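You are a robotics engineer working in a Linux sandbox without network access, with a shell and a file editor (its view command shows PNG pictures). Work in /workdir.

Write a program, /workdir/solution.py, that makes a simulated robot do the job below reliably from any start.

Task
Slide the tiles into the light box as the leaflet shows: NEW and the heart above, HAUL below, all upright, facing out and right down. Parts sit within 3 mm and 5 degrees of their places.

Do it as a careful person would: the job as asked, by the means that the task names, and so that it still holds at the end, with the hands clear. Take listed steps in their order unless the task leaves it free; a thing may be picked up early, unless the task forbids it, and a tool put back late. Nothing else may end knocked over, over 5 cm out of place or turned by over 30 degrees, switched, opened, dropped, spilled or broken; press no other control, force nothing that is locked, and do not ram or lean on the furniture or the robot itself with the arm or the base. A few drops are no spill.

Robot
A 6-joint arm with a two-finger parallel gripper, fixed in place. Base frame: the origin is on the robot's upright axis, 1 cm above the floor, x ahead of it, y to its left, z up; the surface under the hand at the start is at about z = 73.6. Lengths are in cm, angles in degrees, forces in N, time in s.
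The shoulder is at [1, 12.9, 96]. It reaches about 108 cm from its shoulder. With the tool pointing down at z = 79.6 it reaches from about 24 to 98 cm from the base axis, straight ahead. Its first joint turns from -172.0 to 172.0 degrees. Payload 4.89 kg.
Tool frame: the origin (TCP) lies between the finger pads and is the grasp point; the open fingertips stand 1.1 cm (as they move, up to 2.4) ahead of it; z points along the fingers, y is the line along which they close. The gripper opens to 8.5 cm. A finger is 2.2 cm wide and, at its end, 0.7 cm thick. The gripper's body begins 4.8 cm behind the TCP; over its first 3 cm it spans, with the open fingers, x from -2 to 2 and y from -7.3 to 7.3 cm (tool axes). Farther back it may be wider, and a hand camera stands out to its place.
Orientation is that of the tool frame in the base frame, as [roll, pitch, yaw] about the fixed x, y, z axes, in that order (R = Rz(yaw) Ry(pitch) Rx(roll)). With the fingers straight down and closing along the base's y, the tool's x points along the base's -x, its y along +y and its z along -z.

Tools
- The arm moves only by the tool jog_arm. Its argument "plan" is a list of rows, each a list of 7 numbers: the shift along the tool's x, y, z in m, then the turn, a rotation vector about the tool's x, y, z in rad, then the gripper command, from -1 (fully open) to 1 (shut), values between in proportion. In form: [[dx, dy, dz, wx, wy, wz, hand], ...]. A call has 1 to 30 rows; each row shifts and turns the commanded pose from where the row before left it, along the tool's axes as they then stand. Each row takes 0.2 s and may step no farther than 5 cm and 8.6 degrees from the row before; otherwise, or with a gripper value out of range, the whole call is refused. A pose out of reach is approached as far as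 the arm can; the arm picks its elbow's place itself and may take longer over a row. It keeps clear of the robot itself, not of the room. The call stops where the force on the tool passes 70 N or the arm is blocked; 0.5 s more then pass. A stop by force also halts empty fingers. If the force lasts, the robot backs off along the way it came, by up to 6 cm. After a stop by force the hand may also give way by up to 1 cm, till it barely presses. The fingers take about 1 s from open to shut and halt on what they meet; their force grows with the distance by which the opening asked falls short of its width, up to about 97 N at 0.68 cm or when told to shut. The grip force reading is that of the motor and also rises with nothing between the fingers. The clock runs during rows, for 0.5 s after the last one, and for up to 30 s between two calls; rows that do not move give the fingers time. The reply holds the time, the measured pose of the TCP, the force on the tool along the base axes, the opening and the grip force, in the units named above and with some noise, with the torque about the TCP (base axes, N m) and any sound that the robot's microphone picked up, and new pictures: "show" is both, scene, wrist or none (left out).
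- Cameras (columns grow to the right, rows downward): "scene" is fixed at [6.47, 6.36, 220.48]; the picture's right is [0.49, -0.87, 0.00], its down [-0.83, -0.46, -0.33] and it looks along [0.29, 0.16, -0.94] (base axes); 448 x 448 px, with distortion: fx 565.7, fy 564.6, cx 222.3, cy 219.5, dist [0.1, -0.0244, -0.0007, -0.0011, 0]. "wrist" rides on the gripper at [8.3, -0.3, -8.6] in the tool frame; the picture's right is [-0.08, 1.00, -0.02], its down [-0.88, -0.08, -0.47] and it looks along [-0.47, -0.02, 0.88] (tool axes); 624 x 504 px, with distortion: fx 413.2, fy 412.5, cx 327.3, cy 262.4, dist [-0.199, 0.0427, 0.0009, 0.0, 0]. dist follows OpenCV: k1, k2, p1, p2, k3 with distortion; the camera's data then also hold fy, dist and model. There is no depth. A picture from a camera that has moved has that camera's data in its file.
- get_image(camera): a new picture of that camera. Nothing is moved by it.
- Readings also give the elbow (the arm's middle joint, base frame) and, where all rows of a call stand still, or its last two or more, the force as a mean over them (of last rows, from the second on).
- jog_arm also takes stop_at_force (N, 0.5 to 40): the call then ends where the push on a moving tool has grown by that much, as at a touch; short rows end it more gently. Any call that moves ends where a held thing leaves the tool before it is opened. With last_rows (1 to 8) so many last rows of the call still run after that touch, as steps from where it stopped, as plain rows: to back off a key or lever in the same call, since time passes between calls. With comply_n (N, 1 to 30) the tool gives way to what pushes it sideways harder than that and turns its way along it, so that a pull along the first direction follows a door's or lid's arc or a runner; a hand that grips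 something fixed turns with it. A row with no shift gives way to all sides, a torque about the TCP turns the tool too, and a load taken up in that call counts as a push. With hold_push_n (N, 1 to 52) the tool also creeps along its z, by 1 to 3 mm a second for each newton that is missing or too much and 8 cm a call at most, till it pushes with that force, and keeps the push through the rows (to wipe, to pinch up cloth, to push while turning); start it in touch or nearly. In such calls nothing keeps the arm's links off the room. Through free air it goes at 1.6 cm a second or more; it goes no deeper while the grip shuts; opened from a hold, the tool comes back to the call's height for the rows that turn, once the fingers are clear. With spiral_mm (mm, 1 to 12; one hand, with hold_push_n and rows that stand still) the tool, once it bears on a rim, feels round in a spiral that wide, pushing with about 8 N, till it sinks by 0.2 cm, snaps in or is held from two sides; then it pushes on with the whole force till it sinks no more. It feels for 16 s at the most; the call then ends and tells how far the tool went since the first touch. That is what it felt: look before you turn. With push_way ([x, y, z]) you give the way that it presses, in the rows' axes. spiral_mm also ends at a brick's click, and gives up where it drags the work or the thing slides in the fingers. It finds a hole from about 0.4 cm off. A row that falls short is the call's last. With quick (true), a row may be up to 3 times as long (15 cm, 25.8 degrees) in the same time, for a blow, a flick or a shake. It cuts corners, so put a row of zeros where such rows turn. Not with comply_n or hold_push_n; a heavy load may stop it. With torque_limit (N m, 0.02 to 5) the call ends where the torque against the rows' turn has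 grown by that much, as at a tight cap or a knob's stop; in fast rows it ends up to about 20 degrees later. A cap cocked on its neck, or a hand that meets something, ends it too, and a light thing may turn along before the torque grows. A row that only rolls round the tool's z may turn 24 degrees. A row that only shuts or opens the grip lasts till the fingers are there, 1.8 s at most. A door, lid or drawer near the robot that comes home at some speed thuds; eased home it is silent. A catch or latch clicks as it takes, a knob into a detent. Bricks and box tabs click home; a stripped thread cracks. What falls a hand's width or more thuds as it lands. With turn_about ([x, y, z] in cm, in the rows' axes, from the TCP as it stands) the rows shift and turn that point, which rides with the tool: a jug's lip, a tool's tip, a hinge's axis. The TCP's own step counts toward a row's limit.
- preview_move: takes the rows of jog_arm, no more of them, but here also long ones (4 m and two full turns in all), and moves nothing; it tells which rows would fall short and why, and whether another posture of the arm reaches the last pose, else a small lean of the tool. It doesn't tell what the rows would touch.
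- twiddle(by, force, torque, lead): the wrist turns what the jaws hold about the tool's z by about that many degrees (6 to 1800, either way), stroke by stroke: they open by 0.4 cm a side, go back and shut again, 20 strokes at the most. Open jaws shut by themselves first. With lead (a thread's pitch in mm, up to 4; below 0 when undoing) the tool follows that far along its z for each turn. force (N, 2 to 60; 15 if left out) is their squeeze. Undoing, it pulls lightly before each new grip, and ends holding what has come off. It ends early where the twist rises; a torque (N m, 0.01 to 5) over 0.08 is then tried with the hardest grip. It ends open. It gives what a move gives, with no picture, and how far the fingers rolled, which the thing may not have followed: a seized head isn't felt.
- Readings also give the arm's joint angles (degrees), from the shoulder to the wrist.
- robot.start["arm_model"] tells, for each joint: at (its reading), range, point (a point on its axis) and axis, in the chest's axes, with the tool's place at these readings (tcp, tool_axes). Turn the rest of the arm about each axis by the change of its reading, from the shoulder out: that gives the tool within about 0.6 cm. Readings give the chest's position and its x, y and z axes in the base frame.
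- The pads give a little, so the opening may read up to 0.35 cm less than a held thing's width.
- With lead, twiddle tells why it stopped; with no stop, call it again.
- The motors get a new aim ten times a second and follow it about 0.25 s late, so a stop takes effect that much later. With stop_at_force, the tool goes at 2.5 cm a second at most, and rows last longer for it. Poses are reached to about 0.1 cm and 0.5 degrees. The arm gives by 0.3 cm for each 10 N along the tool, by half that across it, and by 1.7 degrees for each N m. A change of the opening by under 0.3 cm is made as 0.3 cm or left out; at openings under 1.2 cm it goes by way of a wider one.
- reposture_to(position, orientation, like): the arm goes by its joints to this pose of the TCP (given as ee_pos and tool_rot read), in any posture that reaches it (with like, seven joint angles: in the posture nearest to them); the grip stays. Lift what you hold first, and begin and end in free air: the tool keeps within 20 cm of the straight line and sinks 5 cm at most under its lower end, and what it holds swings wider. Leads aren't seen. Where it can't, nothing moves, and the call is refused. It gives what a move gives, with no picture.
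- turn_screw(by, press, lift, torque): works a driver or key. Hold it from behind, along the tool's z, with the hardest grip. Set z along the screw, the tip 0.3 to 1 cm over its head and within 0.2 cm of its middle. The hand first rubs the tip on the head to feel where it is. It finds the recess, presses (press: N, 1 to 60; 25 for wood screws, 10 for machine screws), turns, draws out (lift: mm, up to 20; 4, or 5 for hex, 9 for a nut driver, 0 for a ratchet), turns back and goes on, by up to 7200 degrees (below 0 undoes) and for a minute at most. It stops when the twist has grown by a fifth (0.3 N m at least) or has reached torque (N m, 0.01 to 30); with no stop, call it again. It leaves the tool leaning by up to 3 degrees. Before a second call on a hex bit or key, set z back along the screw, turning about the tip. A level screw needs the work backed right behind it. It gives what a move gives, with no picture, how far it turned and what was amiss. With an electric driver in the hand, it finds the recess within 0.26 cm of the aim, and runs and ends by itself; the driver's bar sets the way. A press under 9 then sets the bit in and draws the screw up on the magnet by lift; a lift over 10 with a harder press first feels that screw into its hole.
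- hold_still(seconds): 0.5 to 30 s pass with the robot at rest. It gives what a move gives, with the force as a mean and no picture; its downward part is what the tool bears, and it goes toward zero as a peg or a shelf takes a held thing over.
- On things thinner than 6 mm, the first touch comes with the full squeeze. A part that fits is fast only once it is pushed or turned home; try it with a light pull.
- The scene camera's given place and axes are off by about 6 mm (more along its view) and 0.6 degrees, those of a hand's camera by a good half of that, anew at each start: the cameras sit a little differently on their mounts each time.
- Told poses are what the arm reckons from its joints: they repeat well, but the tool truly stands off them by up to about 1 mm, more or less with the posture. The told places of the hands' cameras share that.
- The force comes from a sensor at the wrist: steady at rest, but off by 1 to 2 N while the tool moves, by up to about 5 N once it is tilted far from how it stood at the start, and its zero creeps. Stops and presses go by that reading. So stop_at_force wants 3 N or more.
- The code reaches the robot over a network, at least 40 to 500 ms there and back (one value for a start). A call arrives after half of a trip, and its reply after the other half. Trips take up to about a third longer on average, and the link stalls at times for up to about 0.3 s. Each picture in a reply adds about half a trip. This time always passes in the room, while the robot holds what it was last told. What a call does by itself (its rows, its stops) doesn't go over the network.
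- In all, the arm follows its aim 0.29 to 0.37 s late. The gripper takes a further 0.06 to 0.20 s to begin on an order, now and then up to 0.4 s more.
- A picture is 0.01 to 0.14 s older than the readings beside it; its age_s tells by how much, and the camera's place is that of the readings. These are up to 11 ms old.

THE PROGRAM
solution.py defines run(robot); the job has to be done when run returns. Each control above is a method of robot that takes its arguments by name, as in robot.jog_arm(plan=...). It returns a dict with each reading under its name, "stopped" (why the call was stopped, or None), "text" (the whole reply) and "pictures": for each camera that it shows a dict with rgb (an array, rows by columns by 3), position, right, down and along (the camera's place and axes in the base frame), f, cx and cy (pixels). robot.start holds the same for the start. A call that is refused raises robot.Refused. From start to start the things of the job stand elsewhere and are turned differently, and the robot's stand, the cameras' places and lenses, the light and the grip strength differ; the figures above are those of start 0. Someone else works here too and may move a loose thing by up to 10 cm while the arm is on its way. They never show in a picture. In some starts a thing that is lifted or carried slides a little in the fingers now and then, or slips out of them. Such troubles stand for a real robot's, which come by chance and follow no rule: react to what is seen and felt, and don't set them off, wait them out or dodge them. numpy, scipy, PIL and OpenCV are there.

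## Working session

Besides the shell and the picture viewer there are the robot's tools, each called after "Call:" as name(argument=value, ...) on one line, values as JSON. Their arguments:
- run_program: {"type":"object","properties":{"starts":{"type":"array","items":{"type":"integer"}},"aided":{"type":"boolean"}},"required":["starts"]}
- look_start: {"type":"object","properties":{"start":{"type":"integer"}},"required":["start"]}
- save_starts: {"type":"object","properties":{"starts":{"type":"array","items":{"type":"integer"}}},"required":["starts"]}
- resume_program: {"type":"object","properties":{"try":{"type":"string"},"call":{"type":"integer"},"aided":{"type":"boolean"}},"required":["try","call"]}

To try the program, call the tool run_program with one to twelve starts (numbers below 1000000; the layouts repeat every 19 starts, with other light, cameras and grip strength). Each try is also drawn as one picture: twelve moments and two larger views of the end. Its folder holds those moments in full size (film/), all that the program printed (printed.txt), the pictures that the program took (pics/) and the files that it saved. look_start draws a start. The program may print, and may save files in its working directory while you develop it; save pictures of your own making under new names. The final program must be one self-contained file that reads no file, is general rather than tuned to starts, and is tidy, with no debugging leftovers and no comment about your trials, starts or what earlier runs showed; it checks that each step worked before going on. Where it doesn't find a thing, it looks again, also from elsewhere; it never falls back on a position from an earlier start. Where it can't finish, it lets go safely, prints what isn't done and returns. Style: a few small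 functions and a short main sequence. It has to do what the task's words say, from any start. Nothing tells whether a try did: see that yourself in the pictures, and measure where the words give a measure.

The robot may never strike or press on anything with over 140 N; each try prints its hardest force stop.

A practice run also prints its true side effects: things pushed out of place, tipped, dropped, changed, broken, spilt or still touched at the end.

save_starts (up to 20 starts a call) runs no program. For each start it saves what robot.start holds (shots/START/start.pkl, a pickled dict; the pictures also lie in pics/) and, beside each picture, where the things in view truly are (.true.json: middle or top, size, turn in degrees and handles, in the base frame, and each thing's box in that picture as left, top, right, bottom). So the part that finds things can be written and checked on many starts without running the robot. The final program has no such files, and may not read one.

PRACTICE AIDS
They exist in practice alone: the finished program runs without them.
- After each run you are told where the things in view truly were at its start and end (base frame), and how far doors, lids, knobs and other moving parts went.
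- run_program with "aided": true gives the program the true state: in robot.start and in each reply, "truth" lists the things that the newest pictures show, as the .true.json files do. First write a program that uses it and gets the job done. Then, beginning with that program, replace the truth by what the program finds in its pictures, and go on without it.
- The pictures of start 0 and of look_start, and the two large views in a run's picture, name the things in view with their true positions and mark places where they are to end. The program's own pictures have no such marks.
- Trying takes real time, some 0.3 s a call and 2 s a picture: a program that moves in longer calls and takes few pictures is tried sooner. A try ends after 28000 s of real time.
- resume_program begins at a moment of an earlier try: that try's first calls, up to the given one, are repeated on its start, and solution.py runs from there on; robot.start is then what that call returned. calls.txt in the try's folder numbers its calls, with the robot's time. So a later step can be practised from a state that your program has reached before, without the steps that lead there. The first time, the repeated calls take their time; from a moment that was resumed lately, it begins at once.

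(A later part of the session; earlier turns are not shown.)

Call:
run_program(starts=[1,5,8,15,17,10,2,3], aided=true)

```text
start 1: the program ran to its end; ended at 791 s after 423 calls; force stops 0; side effects: none; picture: runs/012_start1/film.png
truly, at the start (base frame, cm): light box middle [53.3, 23.3, 82.2], turned -47.0 degrees; letter n tile middle [85.5, -9.3, 78.5], turned 129.0 degrees; letter e tile middle [28.8, 49.6, 78.5], turned -51.0 degrees; letter w tile middle [35.4, 55.0, 78.5], turned 129.0 degrees; heart tile middle [96.5, -9.6, 78.5], turned -53.0 degrees; letter h tile middle [45.5, 42.6, 78.5], turned 129.0 degrees; letter a tile middle [31.3, 42.6, 78.5], turned -34.0 degrees; letter u tile middle [88.2, 3.3, 78.5], turned 129.0 degrees; letter l tile middle [80.0, -6.0, 78.5], turned -43.0 degrees
truly, at the end (base frame, cm): light box middle [53.4, 23.3, 82.2], turned -47.0 degrees; letter n tile middle [48.3, 30.3, 87.9], turned -47.0 degrees; letter e tile middle [52.1, 26.1, 87.9], turned -47.0 degrees; letter w tile middle [56.1, 21.9, 87.9], turned -47.0 degrees; heart tile middle [59.9, 17.7, 87.9], turned -47.0 degrees; letter h tile middle [44.6, 26.8, 80.7], turned -47.0 degrees; letter a tile middle [48.5, 22.7, 80.7], turned -47.0 degrees; letter u tile middle [52.4, 18.5, 80.7], turned -47.0 degrees; letter l tile middle [56.4, 14.3, 80.7], turned -47.0 degrees; pink backdrop board middle [66.1, 24.6, 75.1], turned -51.0 degrees; title sign leaflet middle [52.7, 52.4, 88.2], turned -51.0 degrees; letter o tile middle [40.4, 48.8, 78.5], turned -51.0 degrees
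N: the tile is not in the fingers
N: the tile is not in the fingers
W: the tile is not in the fingers
H: the tile is not in the fingers
Not seated: []
t 791.0 calls 424 cpu 98 MB 293 ['N', 'E', 'W', 'heart', 'H', 'A', 'U', 'L']

start 5: the program ran to its end; ended at 1179 s after 586 calls; force stops 0; side effects: none; picture: runs/012_start5/film.png
truly, at the start (base frame, cm): light box middle [48.1, 42.4, 82.4], turned -37.0 degrees; letter n tile middle [97.9, 14.5, 78.7], turned -45.0 degrees; letter e tile middle [84.9, 25.8, 78.7], turned 136.0 degrees; letter w tile middle [25.7, 68.1, 78.7], turned 142.0 degrees; heart tile middle [26.2, 56.3, 78.7], turned 138.0 degrees; letter h tile middle [84.1, 13.4, 78.7], turned -50.0 degrees; letter a tile middle [38.5, 59.5, 78.7], turned 138.0 degrees; letter u tile middle [80.1, 19.8, 78.7], turned 138.0 degrees; letter l tile middle [20.9, 63.8, 78.7], turned 138.0 degrees; pink backdrop board middle [61.6, 45.0, 75.4], turned -42.0 degrees
truly, at the end (base frame, cm): light box middle [48.1, 42.4, 82.4], turned -37.0 degrees; letter n tile middle [41.9, 48.4, 88.1], turned -37.0 degrees; letter e tile middle [46.5, 44.9, 88.1], turned -37.0 degrees; letter w tile middle [61.2, 14.0, 74.4], turned -42.0 degrees; heart tile middle [26.2, 56.3, 78.7], turned 138.0 degrees; letter h tile middle [84.1, 13.4, 78.7], turned -50.0 degrees; letter a tile middle [38.5, 59.5, 78.7], turned 138.0 degrees; letter u tile middle [80.1, 19.8, 78.7], turned 138.0 degrees; letter l tile middle [20.7, 63.6, 78.7], turned 138.0 degrees; letter t tile middle [92.1, 9.2, 78.7], turned -42.0 degrees; pink backdrop board middle [61.6, 45.0, 75.4], turned -42.0 degrees
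W: the tile is not in the fingers
W: the tile is not in the fingers
W: the tile is not in the fingers
W: the tile is not in the fingers
Stopped: W could not be fitted. Not done: W heart H A U L
t 1178.7 calls 587 cpu 197 MB 366 ['N', 'E']

start 8: the program ran to its end; ended at 558 s after 230 calls; force stops 0; side effects: none; picture: runs/012_start8/film.png
truly, at the start (base frame, cm): light box middle [35.5, 43.3, 82.6], turned -52.0 degrees; letter n tile middle [73.6, 16.7, 78.9], turned 139.0 degrees; letter e tile middle [13.7, 72.0, 78.9], turned 139.0 degrees; letter w tile middle [25.7, 61.5, 78.9], turned -41.0 degrees; heart tile middle [12.7, 57.9, 78.9], turned 119.0 degrees; letter h tile middle [74.2, 29.5, 78.9], turned 139.0 degrees; letter a tile middle [65.4, 20.6, 78.9], turned 131.0 degrees; letter u tile middle [8.1, 65.6, 78.9], turned -41.0 degrees; letter l tile middle [86.2, 19.0, 78.9], turned 139.0 degrees; letter t tile middle [79.6, 11.4, 78.9], turned -41.0 degrees
truly, at the end (base frame, cm): light box middle [35.5, 43.3, 82.6], turned -52.0 degrees; letter e tile middle [13.7, 72.0, 78.9], turned 139.0 degrees; letter w tile middle [25.7, 61.5, 78.9], turned -41.0 degrees; heart tile middle [12.7, 57.9, 78.9], turned 119.0 degrees; letter h tile middle [74.2, 29.5, 78.9], turned 139.0 degrees; letter u tile middle [8.1, 65.6, 78.9], turned -41.0 degrees; letter l tile middle [86.2, 19.0, 78.9], turned 139.0 degrees; letter o tile middle [19.7, 66.7, 78.9], turned -41.0 degrees; title sign leaflet middle [31.2, 72.3, 88.5], turned -41.0 degrees
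truly, parts that move: white carton right bottom flap turns from 90 (shut) to 0 (open) degrees: -0 at the start, -0 to -0 on the way, -0 at the end; white carton back bottom flap turns from 90 (shut) to 0 (open) degrees: 0 at the start, 0 to 0 on the way, 0 at the end; white carton front bottom flap turns from 90 (shut) to 0 (open) degrees: 0 at the start, 0 to 0 on the way, 0 at the end; white carton left bottom flap turns from 90 (shut) to 0 (open) degrees: 0 at the start, 0 to 0 on the way, 0 at the end
E: the tile is not in sight
Stopped: E could not be fitted. Not done: E W heart H A U L
t 558.4 calls 231 cpu 205 MB 323 ['N']

start 15: the program ran to its end; ended at 930 s after 457 calls; force stops 0; side effects: none; picture: runs/012_start15/film.png
truly, at the start (base frame, cm): light box middle [49.6, 32.5, 83.6], turned -49.0 degrees; letter n tile middle [23.6, 65.8, 80.0], turned -39.0 degrees; letter e tile middle [36.1, 55.8, 80.0], turned 141.0 degrees; letter w tile middle [79.5, 18.1, 80.0], turned 141.0 degrees; heart tile middle [18.3, 59.2, 80.0], turned 141.0 degrees; letter h tile middle [24.5, 54.2, 80.0], turned -39.0 degrees; letter a tile middle [83.6, 24.5, 80.0], turned -20.0 degrees; letter u tile middle [98.3, 15.8, 80.0], turned -39.0 degrees; letter l tile middle [84.4, 11.1, 80.0], turned 134.0 degrees; pink backdrop board middle [59.9, 42.3, 76.6], turned -39.0 degrees; white carton right bottom flap middle [50.0, 38.0, 149.5], turned to -0.0 degrees (shut 90.0, open 0.0); white carton back bottom flap middle [49.1, 38.2, 150.2], turned to 0.0 degrees (shut 90.0, open 0.0); title sign leaflet middle [41.1, 66.8, 89.7], turned -39.0 degrees
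truly, at the end (base frame, cm): light box middle [49.7, 32.4, 83.6], turned -49.0 degrees; letter n tile middle [44.9, 39.5, 89.4], turned 131.0 degrees; letter e tile middle [48.7, 35.2, 89.3], turned -49.0 degrees; letter w tile middle [52.4, 30.8, 89.3], turned -49.0 degrees; heart tile middle [56.1, 26.5, 89.2], turned -50.0 degrees; letter h tile middle [41.0, 36.3, 82.2], turned -49.0 degrees; letter a tile middle [44.8, 32.0, 82.1], turned -49.0 degrees; letter u tile middle [48.5, 27.6, 82.1], turned -49.0 degrees; letter l tile middle [52.2, 23.4, 82.0], turned -49.0 degrees; pink backdrop board middle [59.9, 42.3, 76.6], turned -39.0 degrees; letter o tile middle [29.8, 60.8, 80.0], turned -39.0 degrees; title sign leaflet middle [41.1, 66.8, 89.7], turned -39.0 degrees
truly, parts that move: white carton right bottom flap turns from 90 (shut) to 0 (open) degrees: -0 at the start, -0 to -0 on the way, -0 at the end; white carton back bottom flap turns from 90 (shut) to 0 (open) degrees: 0 at the start, 0 to 0 on the way, 0 at the end; white carton front bottom flap turns from 90 (shut) to 0 (open) degrees: 0 at the start, 0 to 0 on the way, 0 at the end; white carton left bottom flap turns from 90 (shut) to 0 (open) degrees: 0 at the start, 0 to 0 on the way, 0 at the end
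N: the tile is not in the fingers
Not seated: []
t 930.0 calls 458 cpu 145 MB 313 ['N', 'E', 'W', 'heart', 'H', 'A', 'U', 'L']

start 17: the program ran to its end; ended at 836 s after 372 calls; force stops 0; side effects: none; picture: runs/012_start17/film.png
truly, at the start (base frame, cm): light box middle [58.2, 42.3, 81.6], turned -126.0 degrees; letter n tile middle [28.7, 78.7, 78.1], turned 138.0 degrees; letter e tile middle [23.0, 72.4, 78.1], turned 138.0 degrees; letter w tile middle [88.8, 35.6, 78.1], turned 138.0 degrees; heart tile middle [87.0, 21.3, 78.1], turned -44.0 degrees; letter h tile middle [100.7, 25.0, 78.1], turned -42.0 degrees; letter a tile middle [82.1, 28.2, 78.1], turned 138.0 degrees; letter u tile middle [29.0, 67.0, 78.1], turned -42.0 degrees; letter l tile middle [40.6, 68.0, 78.1], turned -42.0 degrees
truly, at the end (base frame, cm): light box middle [58.0, 42.3, 81.6], turned -126.0 degrees; letter n tile middle [63.8, 48.6, 87.5], turned -126.0 degrees; letter e tile middle [60.4, 44.0, 87.4], turned -126.0 degrees; letter w tile middle [57.1, 39.3, 87.3], turned -126.0 degrees; heart tile middle [53.7, 34.8, 87.2], turned -126.0 degrees; letter h tile middle [59.9, 51.6, 80.3], turned -126.0 degrees; letter a tile middle [56.4, 47.0, 80.2], turned -126.0 degrees; letter u tile middle [53.1, 42.4, 80.1], turned -126.0 degrees; letter l tile middle [49.7, 37.7, 80.0], turned -126.0 degrees; pink backdrop board middle [63.8, 53.4, 74.7], turned -42.0 degrees; title sign leaflet middle [46.2, 78.8, 87.7], turned -42.0 degrees; letter o tile middle [34.7, 73.4, 78.1], turned -42.0 degrees
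truly, parts that move: white carton right bottom flap turns from 90 (shut) to 0 (open) degrees: -0 at the start, -0 to -0 on the way, -0 at the end; white carton back bottom flap turns from 90 (shut) to 0 (open) degrees: 0 at the start, 0 to 0 on the way, 0 at the end; white carton front bottom flap turns from 90 (shut) to 0 (open) degrees: 0 at the start, 0 to 0 on the way, 0 at the end; white carton left bottom flap turns from 90 (shut) to 0 (open) degrees: 0 at the start, 0 to 0 on the way, 0 at the end
Not seated: []
t 835.7 calls 373 cpu 153 MB 319 ['N', 'E', 'W', 'heart', 'H', 'A', 'U', 'L']

start 10: the program ran to its end; ended at 729 s after 323 calls; force stops 0; side effects: none; picture: runs/012_start10/film.png
truly, at the start (base frame, cm): light box middle [55.0, 46.1, 82.1], turned -37.0 degrees; letter n tile middle [43.1, 60.6, 78.4], turned -46.0 degrees; letter e tile middle [85.2, 21.5, 78.4], turned 137.0 degrees; letter w tile middle [27.3, 67.3, 78.4], turned 137.0 degrees; heart tile middle [31.6, 59.8, 78.4], turned 118.0 degrees; letter h tile middle [90.2, 27.0, 78.4], turned 141.0 degrees; letter a tile middle [33.2, 73.5, 78.4], turned 137.0 degrees; letter u tile middle [91.0, 16.0, 78.4], turned -43.0 degrees; letter l tile middle [102.6, 16.1, 78.4], turned 143.0 degrees
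truly, at the end (base frame, cm): light box middle [55.0, 46.1, 82.1], turned -37.0 degrees; letter n tile middle [48.8, 52.1, 87.8], turned -37.0 degrees; letter e tile middle [53.2, 48.7, 87.8], turned -37.0 degrees; letter w tile middle [57.9, 45.2, 87.8], turned -37.0 degrees; heart tile middle [62.4, 41.7, 87.8], turned -37.0 degrees; letter h tile middle [45.7, 48.1, 80.6], turned -37.0 degrees; letter a tile middle [50.2, 44.7, 80.6], turned -37.0 degrees; letter u tile middle [54.9, 41.2, 80.6], turned -37.0 degrees; letter l tile middle [59.3, 37.7, 80.6], turned -37.0 degrees; pink backdrop board middle [67.5, 47.2, 75.0], turned -43.0 degrees; title sign leaflet middle [50.7, 73.1, 88.1], turned -43.0 degrees; letter o tile middle [39.0, 68.0, 78.4], turned -43.0 degrees
truly, parts that move: white carton front bottom flap turns from 90 (shut) to 0 (open) degrees: 0 at the start, 0 to 0 on the way, 0 at the end; white carton left bottom flap turns from 90 (shut) to 0 (open) degrees: 0 at the start, 0 to 0 on the way, 0 at the end
Not seated: []
t 728.1 calls 324 cpu 80 MB 290 ['N', 'E', 'W', 'heart', 'H', 'A', 'U', 'L']

start 2: the program ran to its end; ended at 1061 s after 519 calls; force stops 0; side effects: none; picture: runs/012_start2/film.png
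truly, at the start (base frame, cm): light box middle [42.3, 45.9, 81.9], turned -43.0 degrees; letter n tile middle [31.1, 63.7, 78.2], turned 140.0 degrees; letter e tile middle [80.6, 33.4, 78.2], turned -39.0 degrees; letter w tile middle [93.0, 23.2, 78.2], turned 141.0 degrees; heart tile middle [74.3, 25.6, 78.2], turned -39.0 degrees; letter h tile middle [16.6, 72.8, 78.2], turned -52.0 degrees; letter a tile middle [13.4, 67.3, 78.2], turned -39.0 degrees; letter u tile middle [19.6, 62.2, 78.2], turned -39.0 degrees; letter l tile middle [79.2, 18.8, 78.2], turned 143.0 degrees; letter o tile middle [25.0, 68.8, 78.2], turned -39.0 degrees; title sign leaflet middle [36.3, 74.7, 87.9], turned -39.0 degrees; pair of orange shorts middle [-23.0, 80.9, 93.5], its own corners (two of the hem, then the upper outer ends) [[-26.4, 78.3, 90.3], [-17.0, 71.0, 90.3], [-9.3, 78.7, 90.6], [-18.5, 89.7, 90.4]], the middle of its top edge [-15.6, 77.7, 90.3], 18% lying open; lipstick box middle [15.2, 67.0, 149.1], turned -42.0 degrees
truly, at the end (base frame, cm): light box middle [42.3, 45.9, 81.9], turned -43.0 degrees; letter n tile middle [36.7, 52.5, 87.6], turned -43.0 degrees; letter e tile middle [40.9, 48.6, 87.6], turned -43.0 degrees; letter w tile middle [45.1, 44.6, 87.6], turned -43.0 degrees; heart tile middle [49.3, 40.8, 87.6], turned -43.0 degrees; letter h tile middle [33.2, 48.8, 80.4], turned -43.0 degrees; letter a tile middle [37.5, 44.9, 80.4], turned -43.0 degrees; letter u tile middle [41.7, 41.0, 80.4], turned -43.0 degrees; letter l tile middle [45.9, 37.1, 80.4], turned -43.0 degrees; pink backdrop board middle [54.9, 50.0, 74.8], turned -39.0 degrees; letter o tile middle [25.0, 68.8, 78.2], turned -39.0 degrees; title sign leaflet middle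 [36.3, 74.7, 87.9], turned -39.0 degrees
truly, parts that move: white carton right bottom flap turns from 90 (shut) to 0 (open) degrees: -0 at the start, -0 to -0 on the way, -0 at the end; white carton back bottom flap turns from 90 (shut) to 0 (open) degrees: 0 at the start, 0 to 0 on the way, 0 at the end; white carton back wall turns from 90 (shut) to 0 (open) degrees: 178 at the start, 178 to 178 on the way, 178 at the end; white carton front bottom flap turns from 90 (shut) to 0 (open) degrees: 0 at the start, 0 to 0 on the way, 0 at the end; white carton left bottom flap turns from 90 (shut) to 0 (open) degrees: 0 at the start, 0 to 0 on the way, 0 at the end; white carton left wall turns from 90 (shut) to 0 (open) degrees: 2 at the start, 2 to 2 on the way, 2 at the end
W: the way is not free
W: the way is not free
W: the way is not free
W: the way is not free
W: the tile is not in the fingers
W: the tile is not in the fingers
heart: the tile is not in the fingers
heart: the tile is not in the fingers
Not seated: []
t 1060.3 calls 520 cpu 147 MB 306 ['N', 'E', 'W', 'heart', 'H', 'A', 'U', 'L']

start 3: the program ran to its end; ended at 1246 s after 528 calls; force stops 0; side effects: none; picture: runs/012_start3/film.png
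truly, at the start (base frame, cm): light box middle [48.4, 37.3, 83.0], turned -49.0 degrees; letter n tile middle [83.1, 17.9, 79.3], turned -49.0 degrees; letter e tile middle [75.6, 11.3, 79.3], turned -49.0 degrees; letter w tile middle [25.6, 54.4, 79.3], turned -67.0 degrees; heart tile middle [93.7, 6.0, 79.3], turned -49.0 degrees; letter h tile middle [38.5, 53.7, 79.3], turned 129.0 degrees; letter a tile middle [80.9, 5.3, 79.3], turned 131.0 degrees; letter u tile middle [28.5, 67.8, 79.3], turned 131.0 degrees; letter l tile middle [20.4, 60.9, 79.3], turned 139.0 degrees; title sign leaflet middle [45.9, 65.8, 89.0], turned -49.0 degrees; letter o tile middle [33.8, 61.8, 79.3], turned -49.0 degrees; pink backdrop board middle [60.3, 38.5, 75.9], turned -49.0 degrees
truly, at the end (base frame, cm): light box middle [48.4, 37.3, 83.0], turned -49.0 degrees; letter n tile middle [43.5, 44.5, 88.7], turned -49.0 degrees; letter e tile middle [47.2, 40.1, 88.7], turned -49.0 degrees; letter w tile middle [51.0, 35.9, 88.7], turned -49.0 degrees; heart tile middle [54.8, 31.5, 88.7], turned -49.0 degrees; letter h tile middle [38.5, 51.6, 76.7], turned 50.0 degrees; letter a tile middle [80.9, 5.3, 79.3], turned 131.0 degrees; letter u tile middle [28.5, 67.8, 79.3], turned 131.0 degrees; letter l tile middle [20.4, 60.9, 79.3], turned 139.0 degrees; letter o tile middle [33.8, 61.8, 79.3], turned -49.0 degrees; title sign leaflet middle [45.9, 65.8, 89.0], turned -49.0 degrees; pink backdrop board middle [60.3, 38.5, 75.9], turned -49.0 degrees
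H: the tile is not in the fingers
H: the tile is not in the fingers
H: the tile is not in the fingers
H: the tile is not in the fingers
H: the tile is not in the fingers
H: the tile is not in the fingers
H: the fingers met something
H: the tile is not in the fingers
H: the tile is not in the fingers
H: the tile is not in the fingers
H: the tile is not in the fingers
H: the tile is not in the fingers
Stopped: H could not be fitted. Not done: H A U L
t 1245.8 calls 529 cpu 392 MB 446 ['N', 'E', 'W', 'heart']
```

```bash
cd /workdir && cat src/a_geo.py src/b_see.py
```

```text
"""Slide the letter tiles into the light box: NEW and the heart above, HAUL below.

Things are found by fitting block models to the edges in wrist pictures. A tile that can't go straight
into its slot (far away, fallen or unread) is first stood on the free desk. Units: cm, degrees, N.
"""
import copy
from itertools import islice

import cv2
import numpy as np
from numpy.linalg import inv, norm
from scipy.optimize import least_squares
from scipy.spatial.transform import Rotation


class Setback(Exception):
    """A step didn't work."""


# ---------------------------------------------------------------- geometry

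def place(x=0, y=0, z=0, yaw=0, pitch=0, roll=0):
    """A 4x4 pose, or a stack of them if the arguments are arrays."""
    values = np.stack(np.broadcast_arrays(x, y, z, roll, pitch, yaw), -1).astype(float)
    pose = np.tile(np.eye(4), values.shape[:-1] + (1, 1))
    pose[..., :3, :3] = Rotation.from_euler('xyz', values[..., 3:], degrees=True).as_matrix()
    pose[..., :3, 3] = values[..., :3]
    return pose


def apply(pose, points):
    return np.asarray(points) @ pose[..., :3, :3].swapaxes(-1, -2) + pose[..., None, :3, 3]


def turn_of(pose):
    return Rotation.from_matrix(pose[..., :3, :3]).as_rotvec()


def grid(*axes):
    return np.stack(np.meshgrid(*axes, indexing='ij'), -1).reshape(-1, len(axes)).astype(float)


def unit(vector):
    return vector / (norm(vector, axis=-1, keepdims=True) + 1e-9)


def bearing(vector):
    return np.degrees(np.arctan2(vector[1], vector[0]))


def wrap(angle):
    return (angle + 180) % 360 - 180


def ramp(value, zero, one):
    return np.clip((value - zero) / (one - zero), 0, 1)


class Body:
    """A rigid thing made of blocks (x0, x1, y0, y1, z0, z1), with points along their edges."""

    def __init__(self, blocks, step):
        self.blocks, self.pose = np.sort(np.reshape(blocks, (-1, 3, 2))), np.eye(4)
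        self.letter, self.views, self.misses = None, [], 0
        points, along = [], []
        for block in self.blocks:
            for axis, (low, high) in enumerate(block):
                ticks = np.linspace(low, high, 2 * int((high - low) / step) + 3)[1::2]
                points.append(grid(*block[:axis], ticks, *block[axis + 1:]))
                along.append(np.tile(np.eye(3)[axis], (len(points[-1]), 1)))
        self.points, self.along = np.concatenate(points), np.concatenate(along)

    def at(self, pose):
        body = copy.copy(self)
        body.pose = pose
        return body

    def distance(self, points):
        local = apply(inv(self.pose), points)[:, None]
        beyond = np.maximum(self.blocks[..., 0] - local, local - self.blocks[..., 1])
        return (norm(np.maximum(beyond, 0), axis=2) + np.minimum(beyond.max(2), 0)).min(1)

    def gap(self, other):
        return min(a.distance(apply(b.pose, b.points)).min() for a, b in ((self, other), (other, self)))

    def hides(self, eye, points, reach=0.995):
        """Whether the body cuts the lines of sight from the eye to the points."""
        local = apply(inv(self.pose), np.vstack([eye, points]))
        cuts = (self.blocks - local[0, :, None]).T[..., None] / (local[1:] - local[0] + 1e-9).T[:, None]
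        enter, leave = cuts.min(0).max(0), cuts.max(0).min(0)
        return ((0 < enter) & (enter < np.minimum(leave, reach))).any(0)

    def outline(self, eye):
        """Edge points on the silhouette (own frame) and the way outward at each (base frame)."""
        points = apply(self.pose, self.points)
        side = np.cross(unit(points - eye), self.along @ self.pose[:3, :3].T)
        left, right = (self.hides(eye, points + 0.01 * way * unit(side), 9) for way in (-1, 1))
        keep = (left != right) & (norm(side, axis=1) > 0.2)
        return self.points[keep], (unit(side) * np.where(left, 1, -1)[:, None])[keep]


def rim(xs, ys, zs, inset, count):
    """For points round a rectangle: each point, one a little along the rim and one inside it."""
    corners = grid(xs, ys, zs)[[0, 1, 3, 2], None]
    sides = np.roll(corners, -1, 0) - corners
    points = corners + sides * np.linspace(0, 1, 2 * count + 1)[1::2, None]
    return np.reshape([points, points + 0.1 * unit(sides), points + inset * unit(np.roll(sides, -1, 0))], (3, -1, 3))


def glyph(stroke, width=4, height=25):
    """A dark letter on white, drawn from a stroke of x, y pairs. All in mm, at 2 pixels a mm."""
    canvas = np.full((76, 80), 255, np.uint8)
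    points = np.int32(np.reshape(stroke, (-1, 2)) * (2, -2) + (40, height))
    cv2.polylines(canvas[38 - height:38 + height], [points], False, 0, 2 * width)
    return cv2.GaussianBlur(np.float32(canvas), (0, 0), 2.5)


def fingertip(width):
    """How far the fingertips stand ahead of the TCP at this opening."""
    return np.sqrt(5.715 ** 2 - (width / 2 - 0.5) ** 2) - 3.3


# ---------------------------------------------------------------- the things (x right, y back, z up)

TILE = Body([(-2.5, 2.5, -0.15, 0.15, -3.6, 3.6)], 0.4)
BOX = Body([(-12.55, 12.55, -5.82, 5.7, 0.3, 1.15), (-11.97, 11.97, -3.8, 4.68, 1.15, 7.38),
            (-11.97, 11.97, 1.2, 4.68, 7.38, 14.58), (-12, 12, -4.5, -3.8, 1.15, 2.8), (-12, 12, 0.5, 1.2, 8.8, 10)]
           + [(x - 0.6, x + 0.6, y, y + 0.7, z, z + 4.5)
              for x in np.arange(-2, 3) * 5.7 for y, z in ((-4.5, 2.8), (0.5, 10))], 0.6)
BOARD = Body([(-57.5, 57.5, -17.5, 17.5, -0.01, 0)], 1)
SHEET = Body([(-21, 21, 0, 0.4, 0, 29.7)], 1)
LEAFLET = Body([(-21, 21, 0, 18, -0.7, 29.7)], 1)
# From the board's middle: the desk, the board's two wings, two walls, the cabinet, the shelf and the racks' rails.
ROOM = Body([(-60, 58, -43, 18, -9, -1.2), (-57.5, 7, -17.5, 18, -9, -0.3), (25, 58, -17.5, 18, -9, -0.3),
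             (-120, 70, 17.5, 40, -9, 90), (57.5, 80, -70, 18, -9, 90), (-120, -59, -47, 18, -9, 22),
             (-120, 58, -18, 18, 68, 90)]
            + [(x - 11.1, x + 11.1, y + 0.35 * side, y + 1.2 * side, -1, 1.2)
               for x, y in ((-35, -13), (-35, -4.5), (38.5, -6.5), (38.5, 3.5)) for side in (-1, 1)], 200)

TILE_RIM = rim((-2.5, 2.5), 0, (-0.8, 3.6), 0.7, 5)[:, :15]  # without the foot, which a rack may hide
BOX_RIM = np.hstack([rim((-12, 12), (1.2, 4.7), 14.6, 1.2, 5), rim((-12, 12), (-3.8, 1.2), 7.4, 1.2, 5),
                     rim((-12.6, 12.6), (-5.8, 5.8), 0, 1.2, 5)])
BOARD_RIM = rim((-57.5, 57.5), (-17.5, 17.5), 0, 2.5, 12)
LEAFLET_RIM = rim((-21, 21), 0, (0, 29.7), 0.8, 12)

GLYPHS = {
    'N': glyph([-8, -13, -8, 13, 8, -13, 8, 13]),
    'E': glyph([9, 10.5, -7, 10.5, -7, 0, 8, 0, -7, 0, -7, -10.5, 9, -10.5]),
    'W': glyph([-14.5, 13, -7.5, -13, 0, 13, 7.5, -13, 14.5, 13]),
    'heart': glyph([-9, 7, 0, -4, 9, 7, 0, 2, -9, 7], 17, 36),
    'H': glyph([-8, -13, -8, 13, -8, 0, 8, 0, 8, 13, 8, -13]),
    'A': glyph([-10, -13, 0, 13, 10, -13, 6, -4, -6, -4]),
    'U': glyph([-8, 13, -8, -5, -5, -10, 0, -11, 5, -10, 8, -5, 8, 13]),
    'L': glyph([-6, 13, -6, -10.5, 8, -10.5]),
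    'O': glyph(10.5 * place(yaw=np.arange(0, 361, 20))[:, :2, 0], 4, 28),
    'T': glyph([-9, 10.5, 9, 10.5, 0, 10.5, 0, -13]),
}
# Where each tile sits in the box, in the leaflet's order.
SEATS = {letter: place(5.7 * (column - 1.5), y, z)
         for row, y, z in ((('N', 'E', 'W', 'heart'), 1, 13), (('H', 'A', 'U', 'L'), -4, 5.8))
         for column, letter in enumerate(row)}
SLOT_DEPTH = 5.2
# How a tile can rest on the desk, best first: upright, flat, on its side.
RESTS = ([place(z=3.6)], place(z=0.15, roll=(-90, 90)), place(z=2.5, pitch=(-90, 90)))
PLAY = 1.3  # how much wider than a tile the jaws open
from a_geo import *


# ---------------------------------------------------------------- pictures

class View:
    """A wrist picture. All views share the correction of the camera's mount and its white point."""
    mount, white = np.eye(4), np.full(3, 220.0)

    def __init__(self, picture, hand):
        self.lens, self.hand = picture, hand
        self.rgb = cv2.GaussianBlur(np.float32(picture['rgb']), (0, 0), 0.7)
        self.told = place(*picture['position'])
        self.told[:3, :3] = np.transpose([picture[axis] for axis in ('right', 'down', 'along')])

    @property
    def eye(self):
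        return (self.told @ View.mount)[:3, 3]

    def project(self, points):
        k1, k2, p1, p2 = self.lens['dist'][:4]
        local = apply(inv(self.told @ View.mount), np.reshape(points, (-1, 3)))
        x, y = np.clip(local[:, :2] / np.maximum(local[:, 2:], 1e-3), -2, 2).T
        r2 = x * x + y * y
        gain = np.where(r2 < 1.8, 1 + k1 * r2 + k2 * r2 * r2 + 2 * p1 * y + 2 * p2 * x, 2)
        column = self.lens['f'] * (x * gain + p2 * r2) + self.lens['cx']
        row = self.lens['fy'] * (y * gain + p1 * r2) + self.lens['cy']
        return np.stack([column, row], -1).reshape(np.shape(points)[:-1] + (2,))

    def frames(self, pixels):
        middle = np.array(self.rgb.shape[1::-1]) / 2
        return (abs(pixels[..., 0] - middle[0]) < middle[0] - 5) & (abs(pixels[..., 1] - middle[1]) < middle[1] - 5)

    def hidden(self, points, things):
        return np.any([body.hides(self.eye, points) for body in things], 0)

    def sees(self, points, things):
        return self.frames(self.project(points)) & ~self.hidden(points, [self.hand, *things])

    def sample(self, pixels):
        return cv2.remap(self.rgb, np.float32(pixels), None, cv2.INTER_LINEAR, borderMode=cv2.BORDER_REPLICATE)

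    def lookup(self, image, pixels):
        framed = self.frames(pixels)
        index = np.rint(pixels * framed[..., None]).astype(int)
        return image[index[..., 1], index[..., 0]] * framed

    def colour(self, name):
        """Per pixel: 1 for the named colour, -1 for one that rules it out, 0 for neither."""
        red, green, blue = np.log((cv2.GaussianBlur(self.rgb, (0, 0), 1.2) + 1) / View.white).transpose(2, 0, 1)
        rosy, woody = ramp(red - green, 0.13, 0.22), ramp(green - blue, 0.11, 0.19)
        light = ramp(green, -1, -0.75)
        return {'black': 1 - 2 * light, 'white': light * (1 - 2 * np.maximum(rosy, woody)),
                'pink': light * (rosy * (1 - woody) * (red - green < 0.45) - woody)}[name]

    def edges(self, blur):
        """Strength and direction (as a doubled complex angle) of the edges near each pixel."""
        gy, gx = np.gradient(cv2.GaussianBlur(self.rgb, (0, 0), 1), axis=(0, 1))
        field = ((gx + 1j * gy) ** 2).sum(2) / ((gx * gx + gy * gy).sum(2) + 60)
        return cv2.GaussianBlur(np.dstack([field.real, field.imag]), (0, 0), blur) @ (1, 1j)

    def match(self, body, others, reach):
        """Points of the body's visible outline, the edge pixels found for them, their normals and distances."""
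        local, outward = body.outline(self.eye)
        points = apply(body.pose, local)
        seen = self.sees(points + 0.2 * outward, others) & self.sees(points - 0.1 * outward, others)
        pixels = self.project(points)
        along = unit(self.project(points + 0.01 * np.cross(unit(points - self.eye), outward)) - pixels)
        normal = along[:, ::-1] * (1, -1)
        steps = np.arange(-reach - 1, reach + 1.1, 0.25)
        across = pixels[:, None] + steps[:, None] * normal[:, None]
        profile = np.mean([self.sample(across + shift * along[:, None]) for shift in range(-2, 3)], 0)
        dark = body.blocks is BOX.blocks
        if not dark:  # a white thing differs from its background in hue more surely than in brightness
            profile = 130 * np.log(profile + 50)
            profile += 6 * (profile - profile.mean(2, keepdims=True))
        drop, steps = profile[:, :-8] - profile[:, 8:], steps[5:-5]
        shade = drop.mean(2, keepdims=True)
        strength = norm(drop - 0.6 * shade * ((shade < 0) != dark), axis=2)
        middle = strength[:, 1:-1]
        peaks = (middle >= strength[:, :-2]) & (middle > strength[:, 2:]) & (middle > np.maximum(8, 0.25 * middle.max(1, keepdims=True)))
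        offset = steps[(peaks * np.sqrt(middle) * np.exp(-(steps / reach) ** 2)).argmax(1)]
        return local[seen], (pixels + offset[:, None] * normal)[seen], (normal * peaks.any(1)[:, None])[seen], offset[seen]


def fit(body, views, others, give, reaches, calibrate=False):
    """Move the body, by about give per axis, till its outline lies on the edges in the views."""
    start, mount = body.pose, View.mount

    def misfit(change):
        body.pose = start @ place(*change[:6] * give)
        if calibrate:
            View.mount = mount @ place(*change[6:])
        return np.concatenate([0.3 * change] + [((view.project(apply(body.pose, local)) - pixels) * normal).sum(1)
                                                for view, (local, pixels, normal, _) in zip(views, matches)])

    change = np.zeros(12 if calibrate else 6)
    for reach in reaches:
        matches = [view.match(body, others, reach) for view in views]
        change = least_squares(misfit, change, loss='cauchy', f_scale=reach / 4, max_nfev=12).x
        misfit(change)


def support(body, views, others):
    """The share of the body's visible outline that lies on edges in the views."""
    offsets = np.concatenate([view.match(body, others, 7)[3] for view in views])
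    return np.sum(abs(offsets) < 1.6) / (len(offsets) + 8)


def search(face, colour, views, others, poses, give, blur, accept, patience):
    """Yield what accept makes of the poses at which a face of this colour shows its rim best."""
    maps = [(view, view.colour(colour), view.edges(blur)) for view in views]

    def score(poses):
        points = apply(poses, face[:, None])
        total, count = np.zeros(len(poses)), np.ones(len(poses))
        for view, tint, edges in maps:
            shown = view.frames(view.project(points[0])).mean(1) * ~view.hidden(poses[:, :3, 3], others)
            on, beside, within = view.project(points[:, shown > 0])
            edge = -(view.lookup(edges, on) * (unit(beside - on) @ (1, -1j)) ** 2).real
            inside = view.lookup(tint, within)
            total[shown > 0] += (inside * np.where(inside > 0, edge, 0.3)).mean(1)
            count += shown
        return total / count

    scores = np.concatenate([score(part) for part in np.array_split(poses, len(poses) // 500 + 1)])
    marks, random = apply(poses, face[0, ::5]), np.random.default_rng(0)
    while patience and scores.max(initial=0) > 0.02:
        alike = norm(marks - marks[scores.argmax()], axis=2).max(1) < 4 * give[0]
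        best = poses[alike][np.argsort(-scores[alike])[:8]]
        for shrink in np.geomspace(1, 0.2, 7):
            jitter = random.normal(size=(30 * len(best), 6)) * give * shrink
            tries = np.concatenate([best, best.repeat(30, 0) @ place(*jitter.T)])
            best = tries[np.argsort(-score(tries))[:8]]
        scores[alike], found = -1, accept(best[0])
        if found:
            scores[found.distance(poses[:, :3, 3]) < 1.5] = -1
            yield found
        else:
            patience -= 1


def legible(pose, eye):
    """Whether a letter on a face at this pose is big enough to read from the eye."""
    sight = eye - pose[:3, 3]
    return -sight @ pose[:3, 1] > 0.009 * (sight ** 2).sum(-1)


def read(pose, views, others):
    """Every letter's match with a face at this pose, best first: (score, letter, height error)."""
    face = grid(np.arange(2.3, -2.26, -0.05), -0.15, np.arange(-2.3, 2.26, 0.05))[:, ::-1].reshape(92, 92, 3)
    matches = []
    for view in views:
        if legible(pose, view.eye) and view.sees(apply(pose, grid((-1.2, 0, 1.2), -0.2, (-1.2, 0, 1.2))), others).all():
            patch = view.sample(view.project(apply(pose, face)))[..., 1]
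            patch = patch / np.float32(np.percentile(patch, 85, axis=1, keepdims=True) + 1)
            for letter, template in GLYPHS.items():
                _, score, _, (_, row) = cv2.minMaxLoc(cv2.matchTemplate(patch, template, cv2.TM_CCOEFF_NORMED))
                matches.append((score * ramp(patch.std(), 0.05, 0.1), letter, (8 - row) * 0.05))
    return sorted(matches, reverse=True)
```

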